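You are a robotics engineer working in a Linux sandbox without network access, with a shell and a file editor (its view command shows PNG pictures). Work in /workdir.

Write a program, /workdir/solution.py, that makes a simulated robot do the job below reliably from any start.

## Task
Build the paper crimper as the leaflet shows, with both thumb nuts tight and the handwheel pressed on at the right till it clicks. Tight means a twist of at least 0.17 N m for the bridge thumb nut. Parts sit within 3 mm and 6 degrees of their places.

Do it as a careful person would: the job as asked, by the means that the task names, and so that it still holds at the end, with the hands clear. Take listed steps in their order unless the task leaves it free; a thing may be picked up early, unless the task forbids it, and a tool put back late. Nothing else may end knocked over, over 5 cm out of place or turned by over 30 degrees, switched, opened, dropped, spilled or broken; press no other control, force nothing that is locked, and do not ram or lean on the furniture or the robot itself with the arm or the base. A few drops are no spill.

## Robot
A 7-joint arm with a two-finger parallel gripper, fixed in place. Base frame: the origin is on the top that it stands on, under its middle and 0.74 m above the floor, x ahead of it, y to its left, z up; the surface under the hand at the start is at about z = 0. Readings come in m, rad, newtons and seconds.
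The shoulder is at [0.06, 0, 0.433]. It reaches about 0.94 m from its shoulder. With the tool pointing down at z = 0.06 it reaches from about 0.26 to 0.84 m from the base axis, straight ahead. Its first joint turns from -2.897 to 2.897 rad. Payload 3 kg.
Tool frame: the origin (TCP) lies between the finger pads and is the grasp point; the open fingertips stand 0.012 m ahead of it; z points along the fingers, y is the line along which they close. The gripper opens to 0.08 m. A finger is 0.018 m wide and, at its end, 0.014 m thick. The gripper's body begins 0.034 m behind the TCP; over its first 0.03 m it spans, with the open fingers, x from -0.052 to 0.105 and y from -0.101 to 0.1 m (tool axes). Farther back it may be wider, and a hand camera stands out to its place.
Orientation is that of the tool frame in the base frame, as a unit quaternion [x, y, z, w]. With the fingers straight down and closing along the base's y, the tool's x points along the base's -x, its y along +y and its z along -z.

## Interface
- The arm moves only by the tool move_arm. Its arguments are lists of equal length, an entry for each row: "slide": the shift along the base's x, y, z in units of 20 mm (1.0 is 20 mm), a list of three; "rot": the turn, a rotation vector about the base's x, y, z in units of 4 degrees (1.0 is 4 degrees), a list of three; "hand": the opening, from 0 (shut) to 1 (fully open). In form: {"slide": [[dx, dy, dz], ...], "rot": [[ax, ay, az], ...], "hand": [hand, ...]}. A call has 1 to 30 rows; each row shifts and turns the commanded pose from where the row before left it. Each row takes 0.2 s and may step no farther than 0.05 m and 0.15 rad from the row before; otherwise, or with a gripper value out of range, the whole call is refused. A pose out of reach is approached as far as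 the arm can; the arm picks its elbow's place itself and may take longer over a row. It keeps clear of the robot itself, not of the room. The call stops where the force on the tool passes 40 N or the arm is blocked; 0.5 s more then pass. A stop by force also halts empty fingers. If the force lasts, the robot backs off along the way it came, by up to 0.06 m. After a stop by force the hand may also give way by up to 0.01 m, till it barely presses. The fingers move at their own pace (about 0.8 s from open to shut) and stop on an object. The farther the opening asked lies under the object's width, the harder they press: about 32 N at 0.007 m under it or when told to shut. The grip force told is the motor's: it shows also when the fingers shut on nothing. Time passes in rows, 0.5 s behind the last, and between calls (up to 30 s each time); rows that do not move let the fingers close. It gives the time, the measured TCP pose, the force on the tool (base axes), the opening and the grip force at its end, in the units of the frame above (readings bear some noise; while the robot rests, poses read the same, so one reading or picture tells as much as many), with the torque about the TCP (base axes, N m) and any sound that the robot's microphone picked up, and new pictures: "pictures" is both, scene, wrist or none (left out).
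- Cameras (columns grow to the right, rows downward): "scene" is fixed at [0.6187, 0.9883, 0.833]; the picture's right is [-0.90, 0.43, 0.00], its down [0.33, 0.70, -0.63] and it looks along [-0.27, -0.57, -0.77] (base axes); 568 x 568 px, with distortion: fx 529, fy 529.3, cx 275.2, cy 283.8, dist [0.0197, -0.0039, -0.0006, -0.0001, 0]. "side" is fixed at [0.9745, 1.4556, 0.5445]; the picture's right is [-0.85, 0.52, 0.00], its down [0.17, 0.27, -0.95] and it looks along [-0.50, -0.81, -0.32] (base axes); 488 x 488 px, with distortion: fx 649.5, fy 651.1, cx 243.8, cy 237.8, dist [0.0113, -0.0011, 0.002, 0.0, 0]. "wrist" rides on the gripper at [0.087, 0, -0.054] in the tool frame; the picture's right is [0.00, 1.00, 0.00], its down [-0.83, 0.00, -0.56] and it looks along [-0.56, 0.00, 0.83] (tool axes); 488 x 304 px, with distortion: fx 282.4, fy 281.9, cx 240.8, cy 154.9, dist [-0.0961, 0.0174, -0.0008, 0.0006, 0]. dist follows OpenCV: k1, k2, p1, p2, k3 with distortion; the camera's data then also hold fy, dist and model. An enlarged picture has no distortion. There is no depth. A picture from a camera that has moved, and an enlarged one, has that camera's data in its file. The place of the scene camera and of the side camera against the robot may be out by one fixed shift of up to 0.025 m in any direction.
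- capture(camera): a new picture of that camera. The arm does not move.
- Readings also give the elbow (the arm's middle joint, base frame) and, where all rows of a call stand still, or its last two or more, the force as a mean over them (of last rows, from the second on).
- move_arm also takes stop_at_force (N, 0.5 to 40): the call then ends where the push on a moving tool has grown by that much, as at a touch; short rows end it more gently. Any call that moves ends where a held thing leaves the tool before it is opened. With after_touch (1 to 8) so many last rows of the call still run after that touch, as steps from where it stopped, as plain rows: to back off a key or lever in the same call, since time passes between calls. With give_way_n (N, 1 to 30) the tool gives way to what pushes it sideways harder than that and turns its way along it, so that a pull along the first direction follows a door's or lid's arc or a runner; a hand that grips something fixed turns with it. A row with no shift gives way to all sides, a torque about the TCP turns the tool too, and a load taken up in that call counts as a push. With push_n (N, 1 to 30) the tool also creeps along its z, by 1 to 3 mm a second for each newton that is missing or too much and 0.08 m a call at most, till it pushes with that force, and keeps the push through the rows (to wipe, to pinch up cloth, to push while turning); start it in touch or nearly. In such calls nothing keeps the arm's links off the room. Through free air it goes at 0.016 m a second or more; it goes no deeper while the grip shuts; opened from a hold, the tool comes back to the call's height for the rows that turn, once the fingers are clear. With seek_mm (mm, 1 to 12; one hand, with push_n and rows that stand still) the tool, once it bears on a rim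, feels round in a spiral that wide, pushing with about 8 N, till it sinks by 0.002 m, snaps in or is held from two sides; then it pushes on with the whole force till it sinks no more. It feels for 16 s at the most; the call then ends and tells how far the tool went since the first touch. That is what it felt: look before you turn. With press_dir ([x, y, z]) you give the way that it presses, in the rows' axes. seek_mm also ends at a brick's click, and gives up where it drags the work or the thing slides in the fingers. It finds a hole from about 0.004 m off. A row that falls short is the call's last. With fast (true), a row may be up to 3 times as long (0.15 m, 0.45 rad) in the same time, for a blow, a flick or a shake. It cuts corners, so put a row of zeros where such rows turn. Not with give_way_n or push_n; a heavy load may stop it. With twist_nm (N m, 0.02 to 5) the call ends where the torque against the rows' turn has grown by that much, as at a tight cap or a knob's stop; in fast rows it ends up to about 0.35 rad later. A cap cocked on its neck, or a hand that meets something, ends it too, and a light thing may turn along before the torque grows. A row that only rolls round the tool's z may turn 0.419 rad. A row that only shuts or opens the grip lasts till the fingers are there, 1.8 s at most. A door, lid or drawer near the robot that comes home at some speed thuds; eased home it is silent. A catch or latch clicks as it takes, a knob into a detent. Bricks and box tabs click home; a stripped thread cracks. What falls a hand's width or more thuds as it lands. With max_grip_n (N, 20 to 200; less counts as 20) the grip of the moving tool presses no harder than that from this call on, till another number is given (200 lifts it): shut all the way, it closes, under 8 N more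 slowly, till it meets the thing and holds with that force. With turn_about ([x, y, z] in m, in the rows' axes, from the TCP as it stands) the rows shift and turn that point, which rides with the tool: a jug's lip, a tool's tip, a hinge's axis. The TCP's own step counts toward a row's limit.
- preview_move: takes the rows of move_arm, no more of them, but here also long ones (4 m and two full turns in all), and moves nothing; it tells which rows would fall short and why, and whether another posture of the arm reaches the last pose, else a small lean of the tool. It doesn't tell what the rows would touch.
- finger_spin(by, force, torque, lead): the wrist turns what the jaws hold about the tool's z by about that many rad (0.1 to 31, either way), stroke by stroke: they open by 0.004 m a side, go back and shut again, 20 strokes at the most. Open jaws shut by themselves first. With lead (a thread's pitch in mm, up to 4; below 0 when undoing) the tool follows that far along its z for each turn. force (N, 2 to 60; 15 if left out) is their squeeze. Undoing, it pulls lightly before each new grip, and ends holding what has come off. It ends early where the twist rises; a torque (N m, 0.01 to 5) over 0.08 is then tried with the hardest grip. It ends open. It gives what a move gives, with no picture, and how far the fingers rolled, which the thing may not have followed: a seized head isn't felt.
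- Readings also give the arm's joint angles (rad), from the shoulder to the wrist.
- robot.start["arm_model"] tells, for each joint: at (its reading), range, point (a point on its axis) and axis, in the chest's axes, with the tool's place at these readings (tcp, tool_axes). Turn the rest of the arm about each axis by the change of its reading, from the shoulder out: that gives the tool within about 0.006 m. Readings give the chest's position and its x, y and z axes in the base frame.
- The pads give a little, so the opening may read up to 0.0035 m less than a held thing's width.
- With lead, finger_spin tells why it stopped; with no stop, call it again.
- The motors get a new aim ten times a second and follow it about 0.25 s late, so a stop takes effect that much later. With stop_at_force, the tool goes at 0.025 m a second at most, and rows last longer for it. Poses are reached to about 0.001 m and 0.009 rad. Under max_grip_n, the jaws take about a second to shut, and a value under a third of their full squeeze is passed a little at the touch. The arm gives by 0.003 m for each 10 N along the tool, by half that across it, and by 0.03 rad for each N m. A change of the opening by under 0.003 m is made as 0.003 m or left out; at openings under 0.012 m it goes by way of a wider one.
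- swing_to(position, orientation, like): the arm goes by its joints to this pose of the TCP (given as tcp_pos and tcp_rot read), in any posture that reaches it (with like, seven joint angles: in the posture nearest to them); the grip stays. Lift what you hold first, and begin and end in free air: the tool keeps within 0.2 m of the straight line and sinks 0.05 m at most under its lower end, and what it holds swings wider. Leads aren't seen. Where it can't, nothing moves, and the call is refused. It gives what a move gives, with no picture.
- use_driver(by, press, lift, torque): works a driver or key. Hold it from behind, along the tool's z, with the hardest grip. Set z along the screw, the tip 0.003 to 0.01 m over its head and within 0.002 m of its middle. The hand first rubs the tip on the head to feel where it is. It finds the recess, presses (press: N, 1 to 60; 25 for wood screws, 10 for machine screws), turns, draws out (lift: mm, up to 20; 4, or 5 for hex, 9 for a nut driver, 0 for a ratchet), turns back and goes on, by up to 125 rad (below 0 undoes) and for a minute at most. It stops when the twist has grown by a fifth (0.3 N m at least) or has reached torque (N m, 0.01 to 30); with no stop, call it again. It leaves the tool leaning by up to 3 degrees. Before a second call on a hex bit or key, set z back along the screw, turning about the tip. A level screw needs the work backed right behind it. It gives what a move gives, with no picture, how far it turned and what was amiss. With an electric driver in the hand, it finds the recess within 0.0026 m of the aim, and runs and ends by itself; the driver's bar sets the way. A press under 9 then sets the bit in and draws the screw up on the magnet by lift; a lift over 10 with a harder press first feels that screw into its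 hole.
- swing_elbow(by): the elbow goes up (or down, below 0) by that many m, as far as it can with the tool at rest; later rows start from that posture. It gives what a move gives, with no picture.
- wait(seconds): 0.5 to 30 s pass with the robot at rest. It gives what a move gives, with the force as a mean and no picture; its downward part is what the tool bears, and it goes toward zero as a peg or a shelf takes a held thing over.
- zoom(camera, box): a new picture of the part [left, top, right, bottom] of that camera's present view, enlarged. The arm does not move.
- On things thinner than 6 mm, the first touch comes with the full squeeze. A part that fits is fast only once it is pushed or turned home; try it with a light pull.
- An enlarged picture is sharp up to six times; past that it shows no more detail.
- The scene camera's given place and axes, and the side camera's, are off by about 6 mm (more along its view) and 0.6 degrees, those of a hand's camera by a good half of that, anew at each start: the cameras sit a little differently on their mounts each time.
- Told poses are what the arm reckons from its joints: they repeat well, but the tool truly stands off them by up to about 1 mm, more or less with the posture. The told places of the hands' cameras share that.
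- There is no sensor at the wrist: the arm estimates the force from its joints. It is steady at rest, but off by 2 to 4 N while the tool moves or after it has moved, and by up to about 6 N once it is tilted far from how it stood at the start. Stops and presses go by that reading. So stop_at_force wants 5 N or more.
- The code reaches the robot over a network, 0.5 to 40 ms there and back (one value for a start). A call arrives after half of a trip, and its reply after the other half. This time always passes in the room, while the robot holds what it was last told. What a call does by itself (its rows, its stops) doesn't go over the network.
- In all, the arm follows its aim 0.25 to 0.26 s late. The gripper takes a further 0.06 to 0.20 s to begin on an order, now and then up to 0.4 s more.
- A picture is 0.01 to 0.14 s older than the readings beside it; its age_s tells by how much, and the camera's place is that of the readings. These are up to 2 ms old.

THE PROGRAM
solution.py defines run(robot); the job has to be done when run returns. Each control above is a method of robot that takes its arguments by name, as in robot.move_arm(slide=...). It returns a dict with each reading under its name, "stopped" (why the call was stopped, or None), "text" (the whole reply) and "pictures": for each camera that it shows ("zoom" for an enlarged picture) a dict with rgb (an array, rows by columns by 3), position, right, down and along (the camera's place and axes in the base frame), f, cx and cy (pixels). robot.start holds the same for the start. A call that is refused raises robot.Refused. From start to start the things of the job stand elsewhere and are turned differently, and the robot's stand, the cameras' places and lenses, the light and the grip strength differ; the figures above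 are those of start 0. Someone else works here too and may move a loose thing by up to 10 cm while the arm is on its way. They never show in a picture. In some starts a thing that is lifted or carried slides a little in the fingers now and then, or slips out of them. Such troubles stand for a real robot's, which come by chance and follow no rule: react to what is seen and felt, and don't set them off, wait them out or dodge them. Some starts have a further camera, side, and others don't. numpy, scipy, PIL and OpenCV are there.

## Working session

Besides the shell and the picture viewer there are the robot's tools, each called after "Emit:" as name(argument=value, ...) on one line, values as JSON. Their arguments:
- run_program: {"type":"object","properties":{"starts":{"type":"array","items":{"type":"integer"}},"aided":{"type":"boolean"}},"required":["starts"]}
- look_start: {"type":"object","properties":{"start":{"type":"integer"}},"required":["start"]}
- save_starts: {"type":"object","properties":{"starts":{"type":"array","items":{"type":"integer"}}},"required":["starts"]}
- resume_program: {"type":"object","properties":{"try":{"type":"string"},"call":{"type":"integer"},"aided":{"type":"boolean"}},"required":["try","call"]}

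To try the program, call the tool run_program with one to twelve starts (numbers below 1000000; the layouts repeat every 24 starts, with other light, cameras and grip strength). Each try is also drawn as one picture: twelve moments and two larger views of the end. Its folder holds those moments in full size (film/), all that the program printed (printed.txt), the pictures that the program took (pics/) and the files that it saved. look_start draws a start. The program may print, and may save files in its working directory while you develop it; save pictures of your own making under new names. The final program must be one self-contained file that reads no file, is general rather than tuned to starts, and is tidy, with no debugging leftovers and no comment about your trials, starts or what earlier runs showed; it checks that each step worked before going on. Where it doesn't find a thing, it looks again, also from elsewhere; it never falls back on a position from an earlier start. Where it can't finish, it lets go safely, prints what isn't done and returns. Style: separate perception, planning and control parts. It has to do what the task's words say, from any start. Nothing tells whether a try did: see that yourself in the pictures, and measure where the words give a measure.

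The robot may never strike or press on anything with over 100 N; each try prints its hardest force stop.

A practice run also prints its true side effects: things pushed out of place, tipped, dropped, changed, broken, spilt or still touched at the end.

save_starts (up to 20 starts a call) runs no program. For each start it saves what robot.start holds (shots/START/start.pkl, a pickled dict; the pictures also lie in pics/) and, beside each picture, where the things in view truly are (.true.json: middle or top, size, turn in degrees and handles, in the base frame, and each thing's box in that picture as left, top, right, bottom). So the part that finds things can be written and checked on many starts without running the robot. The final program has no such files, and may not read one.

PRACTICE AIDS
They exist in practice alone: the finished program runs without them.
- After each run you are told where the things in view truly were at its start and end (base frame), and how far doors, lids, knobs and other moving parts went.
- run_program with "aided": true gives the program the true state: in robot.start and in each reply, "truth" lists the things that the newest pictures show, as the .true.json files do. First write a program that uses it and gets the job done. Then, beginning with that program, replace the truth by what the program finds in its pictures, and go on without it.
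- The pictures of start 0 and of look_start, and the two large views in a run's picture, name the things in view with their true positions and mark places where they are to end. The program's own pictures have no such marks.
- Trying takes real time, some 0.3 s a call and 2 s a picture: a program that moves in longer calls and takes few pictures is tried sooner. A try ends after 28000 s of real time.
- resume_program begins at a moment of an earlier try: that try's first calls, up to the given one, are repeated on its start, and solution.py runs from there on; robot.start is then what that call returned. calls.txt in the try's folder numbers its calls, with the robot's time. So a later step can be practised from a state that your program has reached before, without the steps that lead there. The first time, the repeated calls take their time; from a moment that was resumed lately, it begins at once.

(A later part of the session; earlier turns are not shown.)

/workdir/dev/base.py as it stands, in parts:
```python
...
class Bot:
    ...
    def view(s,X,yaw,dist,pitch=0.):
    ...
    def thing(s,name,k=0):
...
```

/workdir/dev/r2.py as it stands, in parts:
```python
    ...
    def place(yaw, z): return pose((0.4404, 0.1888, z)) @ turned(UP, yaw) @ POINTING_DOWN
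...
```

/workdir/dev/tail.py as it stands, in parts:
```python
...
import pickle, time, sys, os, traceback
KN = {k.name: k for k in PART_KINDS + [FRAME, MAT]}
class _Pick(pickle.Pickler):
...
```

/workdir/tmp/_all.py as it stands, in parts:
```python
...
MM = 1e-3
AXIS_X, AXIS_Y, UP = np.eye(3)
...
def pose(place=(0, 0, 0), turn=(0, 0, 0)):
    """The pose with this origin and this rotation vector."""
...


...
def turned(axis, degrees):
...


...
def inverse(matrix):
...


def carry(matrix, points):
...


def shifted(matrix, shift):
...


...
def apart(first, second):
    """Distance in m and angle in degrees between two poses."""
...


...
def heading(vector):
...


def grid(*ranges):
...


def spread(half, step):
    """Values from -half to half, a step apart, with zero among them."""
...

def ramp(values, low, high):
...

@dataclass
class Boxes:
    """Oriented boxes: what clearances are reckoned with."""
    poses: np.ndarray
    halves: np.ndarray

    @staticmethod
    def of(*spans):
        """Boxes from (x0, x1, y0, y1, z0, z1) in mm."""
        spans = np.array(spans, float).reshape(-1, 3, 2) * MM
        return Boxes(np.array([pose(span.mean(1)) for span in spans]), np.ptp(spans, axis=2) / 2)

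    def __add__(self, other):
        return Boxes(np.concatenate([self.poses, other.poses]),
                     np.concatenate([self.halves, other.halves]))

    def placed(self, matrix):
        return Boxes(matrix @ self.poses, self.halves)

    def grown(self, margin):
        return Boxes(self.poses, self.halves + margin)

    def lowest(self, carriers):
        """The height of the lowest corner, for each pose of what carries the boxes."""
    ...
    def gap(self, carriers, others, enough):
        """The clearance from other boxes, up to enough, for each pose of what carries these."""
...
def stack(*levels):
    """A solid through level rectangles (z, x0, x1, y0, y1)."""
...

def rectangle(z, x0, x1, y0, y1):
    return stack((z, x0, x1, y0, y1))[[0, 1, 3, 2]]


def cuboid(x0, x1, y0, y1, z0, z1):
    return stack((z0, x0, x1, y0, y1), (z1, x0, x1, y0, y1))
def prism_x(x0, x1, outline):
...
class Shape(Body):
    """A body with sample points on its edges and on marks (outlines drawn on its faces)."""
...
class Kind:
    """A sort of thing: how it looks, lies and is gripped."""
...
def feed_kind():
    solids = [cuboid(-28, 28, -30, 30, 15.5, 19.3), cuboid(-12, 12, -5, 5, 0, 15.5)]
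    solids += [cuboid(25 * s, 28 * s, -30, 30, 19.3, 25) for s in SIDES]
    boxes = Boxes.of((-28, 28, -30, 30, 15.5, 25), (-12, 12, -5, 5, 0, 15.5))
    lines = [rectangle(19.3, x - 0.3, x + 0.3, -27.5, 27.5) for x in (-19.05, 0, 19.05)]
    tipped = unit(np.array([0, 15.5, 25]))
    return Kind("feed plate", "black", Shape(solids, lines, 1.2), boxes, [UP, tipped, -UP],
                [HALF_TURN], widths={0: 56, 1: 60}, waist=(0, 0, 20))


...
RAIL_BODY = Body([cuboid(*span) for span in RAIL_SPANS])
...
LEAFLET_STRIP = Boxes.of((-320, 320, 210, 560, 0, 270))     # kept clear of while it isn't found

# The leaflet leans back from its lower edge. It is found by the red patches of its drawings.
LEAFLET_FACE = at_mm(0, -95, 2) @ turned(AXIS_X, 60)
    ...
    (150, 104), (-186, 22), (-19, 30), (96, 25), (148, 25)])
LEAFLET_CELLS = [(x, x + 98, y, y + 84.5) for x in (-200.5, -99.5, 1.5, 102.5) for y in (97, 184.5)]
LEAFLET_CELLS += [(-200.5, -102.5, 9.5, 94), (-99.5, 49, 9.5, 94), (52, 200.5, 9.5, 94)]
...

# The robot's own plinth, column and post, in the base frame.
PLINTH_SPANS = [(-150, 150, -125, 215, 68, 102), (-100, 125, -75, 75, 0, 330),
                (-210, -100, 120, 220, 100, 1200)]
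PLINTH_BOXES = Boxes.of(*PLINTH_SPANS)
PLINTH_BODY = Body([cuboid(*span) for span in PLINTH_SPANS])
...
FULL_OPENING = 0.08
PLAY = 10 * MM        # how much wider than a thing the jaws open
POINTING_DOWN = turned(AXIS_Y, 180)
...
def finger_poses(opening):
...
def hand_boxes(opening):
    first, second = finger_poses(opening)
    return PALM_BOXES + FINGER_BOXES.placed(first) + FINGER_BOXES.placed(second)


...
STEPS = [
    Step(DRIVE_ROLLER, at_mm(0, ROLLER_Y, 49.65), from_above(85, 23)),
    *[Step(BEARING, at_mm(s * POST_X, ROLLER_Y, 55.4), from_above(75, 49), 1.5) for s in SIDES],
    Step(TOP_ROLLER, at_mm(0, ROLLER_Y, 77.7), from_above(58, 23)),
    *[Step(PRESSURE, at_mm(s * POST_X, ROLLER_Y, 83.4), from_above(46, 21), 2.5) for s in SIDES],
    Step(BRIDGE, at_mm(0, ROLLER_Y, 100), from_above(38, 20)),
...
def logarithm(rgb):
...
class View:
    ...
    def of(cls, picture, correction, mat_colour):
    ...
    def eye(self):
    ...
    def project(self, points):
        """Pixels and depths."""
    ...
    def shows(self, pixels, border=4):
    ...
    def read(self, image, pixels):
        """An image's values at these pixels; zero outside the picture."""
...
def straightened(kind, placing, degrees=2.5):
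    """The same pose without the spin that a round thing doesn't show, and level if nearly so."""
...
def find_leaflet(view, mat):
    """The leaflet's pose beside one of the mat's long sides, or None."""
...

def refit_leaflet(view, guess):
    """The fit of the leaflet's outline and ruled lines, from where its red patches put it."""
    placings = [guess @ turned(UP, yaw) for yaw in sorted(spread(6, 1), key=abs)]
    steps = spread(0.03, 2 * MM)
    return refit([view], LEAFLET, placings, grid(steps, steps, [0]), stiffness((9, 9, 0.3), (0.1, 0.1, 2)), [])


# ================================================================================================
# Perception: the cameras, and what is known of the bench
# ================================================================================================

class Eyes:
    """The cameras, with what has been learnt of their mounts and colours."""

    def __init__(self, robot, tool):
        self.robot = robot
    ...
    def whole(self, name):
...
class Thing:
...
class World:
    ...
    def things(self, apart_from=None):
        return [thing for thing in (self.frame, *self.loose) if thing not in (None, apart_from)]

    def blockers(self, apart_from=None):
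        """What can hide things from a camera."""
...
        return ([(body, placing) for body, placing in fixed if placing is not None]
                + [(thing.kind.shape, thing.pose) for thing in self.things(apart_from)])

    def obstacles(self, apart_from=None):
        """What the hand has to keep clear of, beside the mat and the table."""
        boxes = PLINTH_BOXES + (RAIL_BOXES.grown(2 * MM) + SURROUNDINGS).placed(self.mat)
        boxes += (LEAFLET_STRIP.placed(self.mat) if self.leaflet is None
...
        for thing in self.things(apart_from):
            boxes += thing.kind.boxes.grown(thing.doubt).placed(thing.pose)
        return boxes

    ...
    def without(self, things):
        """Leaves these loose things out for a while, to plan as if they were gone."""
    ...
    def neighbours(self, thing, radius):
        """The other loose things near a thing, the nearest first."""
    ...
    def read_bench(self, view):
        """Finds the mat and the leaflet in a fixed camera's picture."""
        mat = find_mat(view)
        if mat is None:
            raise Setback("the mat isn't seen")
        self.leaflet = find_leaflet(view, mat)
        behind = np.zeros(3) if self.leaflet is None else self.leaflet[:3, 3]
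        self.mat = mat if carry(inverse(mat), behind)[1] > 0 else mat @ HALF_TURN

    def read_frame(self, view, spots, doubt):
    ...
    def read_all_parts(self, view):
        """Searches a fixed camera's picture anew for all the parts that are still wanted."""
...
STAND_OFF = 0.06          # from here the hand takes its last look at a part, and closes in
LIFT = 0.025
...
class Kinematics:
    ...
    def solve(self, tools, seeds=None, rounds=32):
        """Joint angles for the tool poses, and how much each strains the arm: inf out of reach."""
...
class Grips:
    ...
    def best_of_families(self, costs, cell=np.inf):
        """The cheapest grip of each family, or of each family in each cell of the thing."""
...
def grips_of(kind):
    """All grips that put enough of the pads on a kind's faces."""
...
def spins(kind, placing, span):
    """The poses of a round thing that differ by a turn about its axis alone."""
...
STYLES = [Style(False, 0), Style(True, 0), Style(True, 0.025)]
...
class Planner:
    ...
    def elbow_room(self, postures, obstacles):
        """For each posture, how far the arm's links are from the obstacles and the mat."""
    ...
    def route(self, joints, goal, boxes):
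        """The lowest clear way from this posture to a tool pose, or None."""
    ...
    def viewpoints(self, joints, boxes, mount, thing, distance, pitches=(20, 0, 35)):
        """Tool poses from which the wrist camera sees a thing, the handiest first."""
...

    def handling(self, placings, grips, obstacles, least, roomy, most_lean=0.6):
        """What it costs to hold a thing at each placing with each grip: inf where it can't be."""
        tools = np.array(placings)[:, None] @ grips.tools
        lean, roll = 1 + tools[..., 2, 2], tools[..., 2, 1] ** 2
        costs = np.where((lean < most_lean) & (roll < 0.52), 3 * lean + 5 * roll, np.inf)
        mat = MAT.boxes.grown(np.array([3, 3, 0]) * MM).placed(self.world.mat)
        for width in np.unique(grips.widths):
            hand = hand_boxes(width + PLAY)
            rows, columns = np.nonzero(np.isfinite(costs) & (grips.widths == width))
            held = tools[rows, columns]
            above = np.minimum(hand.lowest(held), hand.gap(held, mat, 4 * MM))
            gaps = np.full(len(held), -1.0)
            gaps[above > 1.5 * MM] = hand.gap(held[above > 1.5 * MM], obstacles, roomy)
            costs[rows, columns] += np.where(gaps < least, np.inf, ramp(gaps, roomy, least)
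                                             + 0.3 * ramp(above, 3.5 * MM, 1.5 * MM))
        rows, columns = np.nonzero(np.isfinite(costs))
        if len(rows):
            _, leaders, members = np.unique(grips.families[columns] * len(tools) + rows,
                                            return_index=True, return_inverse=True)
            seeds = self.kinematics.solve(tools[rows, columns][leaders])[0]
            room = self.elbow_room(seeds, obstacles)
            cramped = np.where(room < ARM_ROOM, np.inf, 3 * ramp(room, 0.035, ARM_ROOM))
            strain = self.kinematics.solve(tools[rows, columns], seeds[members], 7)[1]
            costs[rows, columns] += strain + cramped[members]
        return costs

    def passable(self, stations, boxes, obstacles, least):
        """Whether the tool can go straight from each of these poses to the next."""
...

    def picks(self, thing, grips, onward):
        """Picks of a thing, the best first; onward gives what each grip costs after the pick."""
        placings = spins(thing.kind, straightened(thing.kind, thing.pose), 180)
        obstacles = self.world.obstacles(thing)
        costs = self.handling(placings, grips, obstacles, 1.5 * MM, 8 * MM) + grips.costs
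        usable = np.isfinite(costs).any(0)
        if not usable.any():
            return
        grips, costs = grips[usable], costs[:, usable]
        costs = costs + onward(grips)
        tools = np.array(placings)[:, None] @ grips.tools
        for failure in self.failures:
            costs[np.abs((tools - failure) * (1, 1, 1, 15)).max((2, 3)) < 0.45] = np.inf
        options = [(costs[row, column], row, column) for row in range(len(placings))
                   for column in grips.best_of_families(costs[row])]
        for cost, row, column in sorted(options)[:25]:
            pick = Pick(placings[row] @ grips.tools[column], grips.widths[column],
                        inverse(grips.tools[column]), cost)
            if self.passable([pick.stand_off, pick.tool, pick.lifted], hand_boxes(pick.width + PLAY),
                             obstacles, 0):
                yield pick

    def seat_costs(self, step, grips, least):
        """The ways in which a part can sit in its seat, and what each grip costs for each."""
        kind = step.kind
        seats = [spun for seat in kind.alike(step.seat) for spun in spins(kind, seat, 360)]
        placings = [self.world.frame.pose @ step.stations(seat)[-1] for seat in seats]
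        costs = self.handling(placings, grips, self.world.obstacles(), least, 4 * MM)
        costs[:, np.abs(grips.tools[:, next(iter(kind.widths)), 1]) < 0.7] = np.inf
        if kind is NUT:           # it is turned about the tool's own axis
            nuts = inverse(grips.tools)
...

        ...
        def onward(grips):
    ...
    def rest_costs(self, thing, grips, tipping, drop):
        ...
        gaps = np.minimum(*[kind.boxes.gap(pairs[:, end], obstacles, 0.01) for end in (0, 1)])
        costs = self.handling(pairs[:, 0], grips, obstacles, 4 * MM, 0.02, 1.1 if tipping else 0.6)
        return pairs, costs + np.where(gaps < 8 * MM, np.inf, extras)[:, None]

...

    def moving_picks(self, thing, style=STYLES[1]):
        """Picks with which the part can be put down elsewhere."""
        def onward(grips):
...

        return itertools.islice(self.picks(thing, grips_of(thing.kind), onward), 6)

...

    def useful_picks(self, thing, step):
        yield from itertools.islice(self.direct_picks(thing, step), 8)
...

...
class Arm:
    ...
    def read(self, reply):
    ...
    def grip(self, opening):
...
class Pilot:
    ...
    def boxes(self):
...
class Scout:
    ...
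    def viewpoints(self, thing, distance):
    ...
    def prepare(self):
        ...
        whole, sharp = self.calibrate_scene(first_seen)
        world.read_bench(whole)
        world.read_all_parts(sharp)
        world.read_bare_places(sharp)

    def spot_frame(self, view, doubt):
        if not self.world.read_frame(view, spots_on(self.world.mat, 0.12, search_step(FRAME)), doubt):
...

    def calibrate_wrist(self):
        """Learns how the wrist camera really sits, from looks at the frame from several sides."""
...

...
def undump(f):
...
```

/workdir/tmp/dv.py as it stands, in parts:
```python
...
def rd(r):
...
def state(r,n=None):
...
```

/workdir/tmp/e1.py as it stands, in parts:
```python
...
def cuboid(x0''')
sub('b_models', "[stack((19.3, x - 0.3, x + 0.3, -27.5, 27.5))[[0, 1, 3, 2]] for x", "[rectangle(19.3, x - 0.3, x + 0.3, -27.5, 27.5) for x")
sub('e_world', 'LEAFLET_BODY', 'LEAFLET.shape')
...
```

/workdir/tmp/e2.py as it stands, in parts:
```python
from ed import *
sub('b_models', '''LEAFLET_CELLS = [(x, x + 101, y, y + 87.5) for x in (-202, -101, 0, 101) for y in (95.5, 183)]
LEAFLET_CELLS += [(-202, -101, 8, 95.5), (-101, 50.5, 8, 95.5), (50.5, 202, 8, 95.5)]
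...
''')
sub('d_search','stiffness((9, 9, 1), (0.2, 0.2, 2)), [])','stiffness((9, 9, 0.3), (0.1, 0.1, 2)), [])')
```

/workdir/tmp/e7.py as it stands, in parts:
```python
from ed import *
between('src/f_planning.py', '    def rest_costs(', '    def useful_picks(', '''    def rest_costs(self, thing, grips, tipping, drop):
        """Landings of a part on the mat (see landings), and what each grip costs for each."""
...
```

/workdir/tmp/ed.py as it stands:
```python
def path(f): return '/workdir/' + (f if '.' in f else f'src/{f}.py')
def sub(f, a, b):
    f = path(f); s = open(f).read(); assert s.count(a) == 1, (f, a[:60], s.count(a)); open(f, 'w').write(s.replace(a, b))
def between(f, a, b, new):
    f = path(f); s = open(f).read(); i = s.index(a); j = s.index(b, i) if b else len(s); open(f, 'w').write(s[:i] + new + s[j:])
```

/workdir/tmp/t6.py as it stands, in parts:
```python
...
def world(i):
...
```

```bash
cd /workdir/tmp; cat > e3.py <<'E'
from ed import *
between('b_models', 'LEAFLET_CELLS = [', "\n# The robot's own plinth", '''LEAFLET_LINES = MM * np.concatenate([grid(spread(200, 8), (8, 95.5, 183, 270.5), [0]),
                                     grid(spread(202, 101), range(100, 270, 5), [0]),
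                                     grid((-202, -101, 50.5, 202), range(12, 92, 5), [0])])
LEAFLET = Kind("leaflet", "bright", Shape([prism_x(-210, 210, [(-96, 0), (58, 265), (97, 0)])], spacing=9),
               Boxes.of((-210, 210, 0, 305, -60, 0)).placed(LEAFLET_FACE)
               + Boxes.of((-210, 210, 55, 97, 0, 265)), [UP])
''')
sub('b_models', "It is found by the red patches of its drawings.", "It is found by the red patches of its drawings,\n# and measured by the lines that are ruled between them.")
sub('b_models', '''def rectangle(z, x0, x1, y0, y1):
    return stack((z, x0, x1, y0, y1))[[0, 1, 3, 2]]


''', '')
sub('b_models', "[rectangle(19.3, x - 0.3, x + 0.3, -27.5, 27.5) for x", "[stack((19.3, x - 0.3, x + 0.3, -27.5, 27.5))[[0, 1, 3, 2]] for x")
between('d_search', 'def refit_leaflet', None, '''def refit_leaflet(view, guess):
    """The pose near a guess that puts the leaflet's lines on lines in the picture, or None."""
    grooves = cv2.morphologyEx(logarithm(view.rgb).mean(2), cv2.MORPH_BLACKHAT, np.ones((5, 5)))
    grooves = cv2.GaussianBlur(ramp(grooves, 0.03, 0.1), (0, 0), 0.7)
    for step, turn in ((3 * MM, 1), (0.7 * MM, 0.2)):
        shifts, options = grid(spread(9 * step, step), spread(9 * step, step), [0]), []
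        for placing in (guess @ turned(UP, yaw) for yaw in spread(6 * turn, turn)):
            pixels = view.project(carry(placing @ LEAFLET_FACE, LEAFLET_LINES) + shifts[:, None])[0]
            shown = np.maximum(view.shows(pixels, 0).sum(1), 0.3 * len(LEAFLET_LINES))
            scores = view.read(grooves, pixels).sum(1) / shown
            options.append((scores.max(), shifted(placing, shifts[scores.argmax()])))
        score, guess = max(options, key=lambda option: option[0])
    return guess if score > 0.45 else None

''')
sub('e_world', "for thing in (self.frame, *self.loose) if thing not in (None, apart_from)]", "for thing in (self.frame, self.leaflet, *self.loose)\n                if thing not in (None, apart_from)]")
sub('e_world', '''        fixed = [(PLINTH_BODY, np.eye(4)), (RAIL_BODY, self.mat), (LEAFLET.shape, self.leaflet)]
        return ([(body, placing) for body, placing in fixed if placing is not None]
                + [(thing.kind.shape, thing.pose) for thing in self.things(apart_from)])
''', '''        return [(PLINTH_BODY, np.eye(4)), (RAIL_BODY, self.mat),
                *[(thing.kind.shape, thing.pose) for thing in self.things(apart_from)]]
''')
sub('e_world', '''        boxes += (LEAFLET_STRIP.placed(self.mat) if self.leaflet is None
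                  else LEAFLET.boxes.grown(12 * MM).placed(self.leaflet))
''', '''        if self.leaflet is None:
            boxes += LEAFLET_STRIP.placed(self.mat)
''')
sub('e_world', '''        self.leaflet = find_leaflet(view, mat)
        behind = np.zeros(3) if self.leaflet is None else self.leaflet[:3, 3]
''', '''        leaflet = find_leaflet(view, mat)
        self.leaflet = None if leaflet is None else Thing(LEAFLET, leaflet, doubt=0.018)
        behind = np.zeros(3) if leaflet is None else leaflet[:3, 3]
''')
sub('h_scout', '''        world.read_bench(whole)
        world.read_all_parts(sharp)
''', '''        world.read_bench(whole)
        if world.leaflet is not None:
            self.measure_leaflet()
        world.read_all_parts(sharp)
''')
sub('h_scout', '''    def calibrate_wrist(self):''', '''    def measure_leaflet(self):
        """Looks where the leaflet stands exactly, so that the arm may work close to it."""
        leaflet = self.world.leaflet
        facing = (leaflet.pose @ LEAFLET_FACE)[:3, 2]
        tools = [tool for tool in self.viewpoints(leaflet, 0.38)
                 if (tool @ self.eyes.mount)[:3, 2] @ facing < -0.7]
        for _ in itertools.islice(filter(self.pilot.try_travel, tools[:12]), 3):
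            found = refit_leaflet(self.eyes.whole("wrist"), leaflet.pose)
            if found is not None:
                leaflet.pose, leaflet.doubt = found, 4 * MM
                return

    def calibrate_wrist(self):''')

# ---- planning
between('f_planning', '@dataclass\nclass Pick:', '@dataclass\nclass Route:', '''@dataclass
class Pick:
    tool: np.ndarray
    opening: float            # of the jaws as they come
    width: float              # of the thing between them once they are shut
    lying: np.ndarray         # the thing in the tool frame, as it lies
    in_hand: np.ndarray       # and as the jaws hold it
    cost: float
    upward: bool = True       # whether the hand leaves straight up, or else the way it came

    @property
    def stand_off(self):
        return self.tool @ pose((0, 0, -STAND_OFF))

    @property
    def way_out(self):
        if self.upward:
            return [shifted(self.tool, UP * LIFT)]
        return [shifted(tool, UP * 5 * MM) for tool in (self.tool, self.stand_off)]


''')
sub('f_planning', '''    def handling(self, placings, grips, obstacles, least, roomy, most_lean=0.6):
        """What it costs to hold a thing at each placing with each grip: inf where it can't be."""
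        tools = np.array(placings)[:, None] @ grips.tools
''', '''    def handling(self, tools, grips, obstacles, least, roomy, most_lean=0.6, play=PLAY):
        """What each tool pose (a column for each grip) costs: inf where it can't be."""
''')
sub('f_planning', "hand = hand_boxes(width + PLAY)\n            rows", "hand = hand_boxes(width + play)\n            rows")
sub('b_models', "    first, second = finger_poses(opening)\n", "    first, second = finger_poses(min(opening, FULL_OPENING))\n")
sub('f_planning', '''    @staticmethod
    def only(''', '''    def at(self, placings):
        """The tool poses: a row for each pose of the thing, a column for each grip."""
        return np.array(placings)[:, None] @ self.tools

    @staticmethod
    def only(''')
sub('f_planning', "self.handling(placings, grips, self.world.obstacles(), least, 4 * MM)", "self.handling(grips.at(placings), grips, self.world.obstacles(), least, 4 * MM)")
sub('f_planning', "self.handling(pairs[:, 0], grips, obstacles, 4 * MM, 0.02, 1.1 if tipping else 0.6)", "self.handling(grips.at(pairs[:, 0]), grips, obstacles, 4 * MM, 0.02,\n                              1.1 if tipping else 0.6)")
between('f_planning', '    def picks(self, thing', '    def seat_costs', '''    def workable(self, thing, pick):
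        """Whether the hand can close in for a pick, and leave with the thing."""
        others, load = self.world.obstacles(thing), thing.kind.boxes.placed(pick.in_hand)
        way = np.array([pick.tool, *between(pick.way_out[0], pick.way_out[-1], 0.01)])
        gaps = load.gap(way, others, 0.01)
        return gaps.min() > min(gaps[0], 0) - MM and self.passable(
            [pick.stand_off, pick.tool, *pick.way_out], hand_boxes(pick.opening), others, 0)

    def picks(self, thing, grips, onward, skew=None):
        """Picks of a thing, the best first; onward gives what each grip costs after the pick.

        With a skew (degrees), the jaws come wider and askew, and line the thing up as they shut."""
        kind, rough = thing.kind, skew is not None
        placings = spins(kind, straightened(kind, thing.pose, 30 if rough else 2.5), 180)
        tools, play = grips.at(placings), PLAY
        if rough:
            tools[..., :3, :3] = turned(UP, skew)[:3, :3] @ tools[..., :3, :3]
            play += (6 + 0.9 * abs(skew)) * MM
        obstacles = self.world.obstacles(None if rough else thing)
        costs = self.handling(tools, grips, obstacles, 1.5 * MM, 8 * MM, play=play) + grips.costs
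        usable = np.isfinite(costs).any(0)
        if not usable.any():
            return
        grips, tools, costs = grips[usable], tools[:, usable], costs[:, usable]
        costs = costs + onward(grips) + play / 0.03
        for failure in self.failures:
            costs[np.abs((tools - failure) * (1, 1, 1, 15)).max((2, 3)) < 0.45] = np.inf
        options = [(costs[row, column], row, column) for row in range(len(placings))
                   for column in grips.best_of_families(costs[row])]
        for cost, row, column in sorted(options)[:25]:
            tool, width = tools[row, column], grips.widths[column]
            pick = Pick(tool, width + play, width, inverse(tool) @ placings[row],
                        inverse(grips.tools[column]), cost)
            choices = (choice for choice in (pick, replace(pick, upward=False))
                       if self.workable(thing, choice))
            yield from itertools.islice(choices, 1)

''')
sub('f_planning', "def moving_picks(self, thing, style=STYLES[1]):", "def moving_picks(self, thing, style, skew=None):")
sub('f_planning', "self.picks(thing, grips_of(thing.kind), onward), 6)", "self.picks(thing, grips_of(thing.kind), onward, skew), 6)")
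sub('f_planning', '''    def useful_picks(self''', '''    def freeing_picks(self, thing):
        """Picks of any sort that get a part out of a tight place."""
        picks = [pick for skew in (None, *spread(45, 15))
                 for pick in self.moving_picks(thing, STYLES[1], skew)]
        return sorted(picks, key=lambda pick: pick.cost)

    def useful_picks(self''')
E
python e3.py; cat > hard.py <<'E'
from dv import *
TR={12:(0,472,97),14:(285,296,46),17:(6,477,91),19:(-21,434,87),21:(457,33,3),9:(-35,-367,94)}
def fixw(W,k):
    t=TR[k]; W.leaflet=Thing(LEAFLET,pose((t[0]*MM,t[1]*MM,0))@turned(UP,t[2]),doubt=4*MM); W.strikes=[]
def case(k):
    if k==9:
        b,_,(th,view)=undump('/workdir/dev/s35.pkl'); fixw(b.world,9); return b,b.world,b.planner,STEPS[0],th
    start,n,idn=CASES[k]
    b,_,a = state((41,start),n); W=b.world; step=a[0]; fixw(W,k)
    T=undump(rd((41,start))+'/ids.pkl')[idn][1] if k!=19 else pose((.2097,.1798,.0237))@turned(UP,90)
    th=min([t for t in W.loose if t.kind is step.kind], key=lambda t:np.linalg.norm(t.pose[:3,3]-T[:3,3]))
    th.pose=T; th.doubt=0
    if k==14: th.pose=shifted(straightened(th.kind,th.pose,10),UP*0.0017)
    return b,W,b.planner,step,th
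CASES={12:(12,101,3),14:(14,371,16),17:(17,225,10),21:(21,158,5),19:(19,101,3)}
def desc2(T): return f"yaw{heading(T[:3,1]):.0f} p{np.degrees(np.arcsin(T[2,0])):.0f} r{np.degrees(np.arcsin(T[2,1])):.0f} at{np.round(T[:3,3]*1e3)}"
def dp(b,th,p):
    P=b.planner; W=b.world; h=hand_boxes(p.opening); g=h.gap(p.tool[None],W.obstacles(th),.02)[0]; gp=h.gap(p.tool[None],PLINTH_BOXES,.03)[0]
    r=P.route(b.arm.joints,p.stand_off,h); q=P.kinematics.solve(p.way_out[-1][None])[0][0]
    r2=P.route(q,pose((.45,0,.35))@POINTING_DOWN,h+th.kind.boxes.placed(p.in_hand))
    return f"{desc2(p.tool)} w{p.width*1e3:.0f}/{p.opening*1e3:.0f} skew{apart(p.lying,p.in_hand)[1]:.0f} up{p.upward:d} c{p.cost:.1f} gap{g*1e3:.1f} plinth{gp*1e3:.1f} route {r is not None:d}{r2 is not None:d}"
if __name__=='__main__':
  for k in map(int,sys.argv[1:]):
    b,W,P,step,th=case(k)
    print('==',k,th.kind.name,np.round(th.middle*1e3),np.round(th.pose[2,:3],2))
    for name,f in (('useful',lambda:itertools.islice(P.useful_picks(th,step),4)),('free',lambda:P.freeing_picks(th)[:8])):
        t0=time.time(); L=list(f()); print(name,f'{time.time()-t0:.0f}s')
        with W.without([th]):
            for p in L: print('   ',dp(b,th,p))
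E
python hard.py 12 19 14 17 21 9
```

```text
Traceback (most recent call last):
  File "/workdir/tmp/hard.py", line 24, in <module>
    b,W,P,step,th=case(k)
                  ~~~~^^^
  File "/workdir/tmp/hard.py", line 10, in case
    T=undump(rd((41,start))+'/ids.pkl')[idn][1] if k!=19 else pose((.2097,.1798,.0237))@turned(UP,90)
      ~~~~~~^^^^^^^^^^^^^^^^^^^^^^^^^^^
  File "/workdir/tmp/_all.py", line 2674, in undump
    with open(f, 'rb') as h: return _Unpick(h).load()
                                    ~~~~~~~~~~~~~~~^^
  File "/workdir/tmp/_all.py", line 2670, in persistent_load
    return {'k': lambda n: KN[n], 's': lambda i: STEPS[i], 'r': lambda _: SPY[0], 'c': lambda n: globals()[n], 'b': lambda n: KN[n].shape, 'a': assembly, 'as': lambda n: assembly(n).shape}[p[0]](p[1])
           ~~~~~~~~~~~~~~~~~~~~~~~~~~~~~~~~~~~~~~~~~~~~~~~~~~~~~~~~~~~~~~~~~~~~~~~~~~~~~~~~~~~~~~~~~~~~~~~~~~~~~~~~~~~~~~~~~~~~~~~~~~~~~~~~~~~~~~~~~~~~~~~~~~~~~~~~~~~~~~~~~~~~~~~~~~~~~~~~~~~~~~~^^^^^^
  File "/workdir/tmp/_all.py", line 2670, in <lambda>
    return {'k': lambda n: KN[n], 's': lambda i: STEPS[i], 'r': lambda _: SPY[0], 'c': lambda n: globals()[n], 'b': lambda n: KN[n].shape, 'a': assembly, 'as': lambda n: assembly(n).shape}[p[0]](p[1])
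                                                                                                 ~~~~~~~~~^^^
KeyError: 'LEAFLET_BODY'
```

```bash
cd /workdir/tmp; sed -i "s/^KN = {k.name: k for k in PART_KINDS + \[FRAME, MAT\]}/KN = {k.name: k for k in PART_KINDS + [FRAME, MAT, LEAFLET]}; LEAFLET_BODY = LEAFLET.shape/" ../dev/tail.py; python hard.py 12 19 14 17 21 9
```

```text
== 12 gold top roller [197. 172.  24.] [0. 0. 1.]
useful 1s
free 4s
    yaw149 p40 r0 at[197. 199.  25.] w28/71 skew30 up1 c4.2 gap16.0 plinth16.0 route 10
    yaw-31 p-30 r-0 at[197. 199.  31.] w28/71 skew30 up1 c4.3 gap8.7 plinth8.7 route 11
    yaw149 p30 r0 at[197. 199.  31.] w28/71 skew30 up1 c4.3 gap8.7 plinth8.7 route 11
    yaw164 p40 r0 at[197. 199.  25.] w28/57 skew15 up0 c4.4 gap3.8 plinth3.8 route 11
    yaw-46 p-30 r-0 at[197. 174.  27.] w28/84 skew45 up1 c4.4 gap3.1 plinth3.1 route 11
    yaw134 p30 r0 at[197. 174.  27.] w28/84 skew45 up1 c4.4 gap3.1 plinth3.1 route 11
    yaw134 p20 r0 at[197. 183.  27.] w28/84 skew45 up1 c4.7 gap2.1 plinth2.1 route 10
    yaw149 p50 r0 at[197. 204.  24.] w28/71 skew30 up1 c4.9 gap20.0 plinth26.7 route 10
== 19 gold top roller [210. 180.  24.] [0. 0. 1.]
useful 5s
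    yaw180 p50 r0 at[210. 205.  25.] w28/38 skew0 up1 c4.5 gap4.3 plinth4.3 route 11
    yaw180 p40 r0 at[210. 212.  31.] w28/38 skew0 up1 c5.2 gap1.8 plinth1.8 route 11
    yaw180 p60 r0 at[210. 208.  29.] w28/38 skew0 up1 c5.5 gap11.6 plinth11.6 route 11
    yaw180 p38 r15 at[212. 212.  31.] w28/38 skew0 up1 c5.9 gap1.8 plinth1.8 route 11
free 7s
    yaw165 p40 r0 at[210. 207.  25.] w28/57 skew15 up1 c3.9 gap13.0 plinth13.0 route 11
    yaw150 p20 r0 at[210. 195.  22.] w28/71 skew30 up1 c4.1 gap5.2 plinth5.2 route 11
    yaw150 p30 r0 at[210. 185.  23.] w28/71 skew30 up1 c4.1 gap4.0 plinth4.0 route 11
    yaw-30 p-20 r0 at[210. 195.  22.] w28/71 skew30 up1 c4.1 gap5.2 plinth5.2 route 11
    yaw180 p50 r0 at[210. 212.  24.] w28/38 skew0 up1 c4.1 gap9.3 plinth9.3 route 11
    yaw-45 p-20 r0 at[210. 180.  24.] w28/84 skew45 up1 c4.2 gap9.4 plinth9.4 route 11
    yaw165 p30 r0 at[210. 207.  31.] w28/57 skew15 up1 c4.3 gap5.8 plinth5.8 route 11
    yaw135 p30 r0 at[210. 182.  27.] w28/84 skew45 up1 c4.3 gap14.4 plinth14.4 route 11
== 14 feed plate [536. 488.  12.] [0. 0. 1.]
useful 3s
    yaw114 p20 r0 at[536. 488.  20.] w56/66 skew0 up1 c3.2 gap16.9 plinth30.0 route 11
    yaw-66 p-20 r-0 at[536. 488.  20.] w56/66 skew0 up1 c4.5 gap20.0 plinth30.0 route 11
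    yaw-66 p-20 r-0 at[536. 488.  20.] w56/66 skew0 up1 c2.7 gap20.0 plinth30.0 route 11
    yaw114 p20 r0 at[536. 488.  20.] w56/66 skew0 up1 c3.1 gap16.9 plinth30.0 route 11
free 6s
    yaw99 p20 r0 at[536. 488.  20.] w56/85 skew15 up1 c2.3 gap20.0 plinth30.0 route 11
    yaw-81 p-20 r-0 at[536. 488.  20.] w56/85 skew15 up1 c2.5 gap20.0 plinth30.0 route 11
    yaw-66 p-20 r-0 at[536. 488.  20.] w56/66 skew0 up1 c2.7 gap20.0 plinth30.0 route 11
    yaw-81 p-30 r-0 at[525. 483.  27.] w56/85 skew15 up1 c2.9 gap20.0 plinth30.0 route 11
    yaw-66 p-20 r-0 at[536. 488.  20.] w56/72 skew0 up1 c2.9 gap20.0 plinth30.0 route 11
    yaw99 p30 r0 at[525. 483.  27.] w56/85 skew15 up1 c2.9 gap20.0 plinth30.0 route 11
    yaw114 p20 r0 at[536. 488.  20.] w56/66 skew0 up1 c3.1 gap16.9 plinth30.0 route 11
    yaw84 p20 r0 at[533. 486.  23.] w56/99 skew30 up1 c3.2 gap20.0 plinth30.0 route 11
== 17 black pressure block [157. 310.  10.] [-0.29 -0.18  0.94]
useful 1s
free 8s
    yaw132 p20 r-0 at[159. 313.  23.] w16/46 skew15 up1 c2.6 gap9.5 plinth30.0 route 11
    yaw117 p10 r-0 at[158. 311.  21.] w16/59 skew30 up1 c2.8 gap9.2 plinth30.0 route 11
    yaw-48 p-20 r0 at[159. 313.  23.] w16/46 skew15 up1 c3.0 gap9.5 plinth30.0 route 11
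    yaw117 p20 r-0 at[159. 313.  23.] w16/59 skew30 up1 c3.1 gap20.0 plinth30.0 route 11
    yaw-63 p-10 r0 at[158. 311.  21.] w16/59 skew30 up1 c3.2 gap19.4 plinth30.0 route 11
    yaw132 p10 r-0 at[158. 311.  21.] w16/46 skew15 up1 c3.2 gap2.1 plinth20.6 route 11
    yaw132 p30 r-0 at[161. 316.  22.] w16/46 skew15 up1 c3.3 gap15.7 plinth30.0 route 11
    yaw-63 p-20 r0 at[159. 313.  23.] w16/59 skew30 up1 c3.5 gap20.0 plinth30.0 route 11
== 21 black pressure block [199. -79.   8.] [-0. -0.  1.]
useful 0s
free 1s
    yaw20 p50 r0 at[194. -89.  17.] w16/73 skew45 up0 c6.7 gap3.7 plinth3.7 route 11
== 9 silver drive roller [169. -28.  24.] [-0.  0.  1.]
useful 1s
free 1s
```

```bash
cd /workdir/tmp; cat > bf9.py <<'E'
from hard import *
b,W,P,step,th=case(9); print(np.round(th.pose,3)); print([(t.kind.name,np.round(t.middle*1e3)) for t in W.neighbours(th,.25)], np.round(W.mat[:3,3]*1e3), heading(W.mat[:3,0]))
own=Boxes.of((-42,42,-14,14,-7,7),(-42,42,-7,7,-14,14),(-42,42,-11.5,11.5,-11.5,11.5),(-62,78,-5,5,-5,5)).placed(straightened(th.kind,th.pose))
ob=W.obstacles(th); hand=hand_boxes(.08); ax=th.pose[:3,0]; R=[]
T=np.array([shifted(turned(UP,yaw)@POINTING_DOWN@turned(AXIS_Y,p)@turned(AXIS_X,r), th.middle*(1,1,0)+ax*s+UP*z+np.cross(UP,ax)*o) for yaw in range(0,360,10) for p in range(-70,71,10) for r in(0,15,-15) for s in np.arange(-.045,.046,.01) for z in (.022,.027,.031) for o in (-.01,0,.01) if abs(p)>=20])
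T=T[np.abs(T[:,:3,1]@ax)<.83]; T=T[hand.lowest(T)>.0075]; print(len(T))
g=np.concatenate([hand.gap(c,PLINTH_BOXES,.02) for c in np.array_split(T,40)]); T,g=T[g>0],g[g>0]
g2=np.concatenate([hand.gap(c,own,.01) for c in np.array_split(T,20)]); k=g2>.001; T,g,g2=T[k],g[k],g2[k]
g3=hand.gap(T,ob,.02); q,s=P.kinematics.solve(T); room=P.elbow_room(q,ob); k=np.isfinite(s)&(room>.005); print(len(T),k.sum())
for i in sorted(np.flatnonzero(k),key=lambda i:-min(g[i],3*g2[i]))[:14]: print(desc2(T[i]),f'plinth{g[i]*1e3:.1f} own{g2[i]*1e3:.1f} all{g3[i]*1e3:.1f} s{s[i]:.1f} room{room[i]*1e3:.0f}')
E
python bf9.py
```

```text
[[-0.008 -1.     0.     0.17 ]
 [ 1.    -0.008  0.001 -0.036]
 [-0.001  0.     1.     0.024]
 [ 0.     0.     0.     1.   ]]
[('white bearing block', array([ 187., -138.,   20.])), ('thumb nut', array([302.,  28.,  12.])), ('handwheel', array([360.,  22.,  32.])), ('black pressure block', array([360., 112.,  13.]))] [ 283. -254.   -0.] 90.3841373826927
11220
9 9
yaw50 p60 r0 at[180. -72.  31.] plinth7.5 own10.0 all-8.5 s0.0 room49
yaw48 p50 r10 at[180. -72.  31.] plinth6.0 own9.7 all-11.3 s0.2 room71
yaw52 p50 r-10 at[180. -72.  31.] plinth3.3 own9.0 all3.3 s0.2 room86
yaw48 p50 r10 at[180. -62.  31.] plinth2.8 own2.9 all-10.3 s0.2 room71
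yaw50 p50 r0 at[180. -72.  27.] plinth2.3 own10.0 all-5.4 s0.2 room76
yaw50 p60 r0 at[180. -62.  31.] plinth1.3 own3.6 all-8.7 s0.0 room55
yaw50 p50 r0 at[180. -72.  31.] plinth0.9 own10.0 all-1.4 s0.2 room76
yaw50 p60 r0 at[170. -73.  31.] plinth0.7 own1.4 all-8.2 s0.0 room50
yaw48 p50 r10 at[170. -73.  31.] plinth0.5 own4.2 all-8.0 s0.2 room69
```

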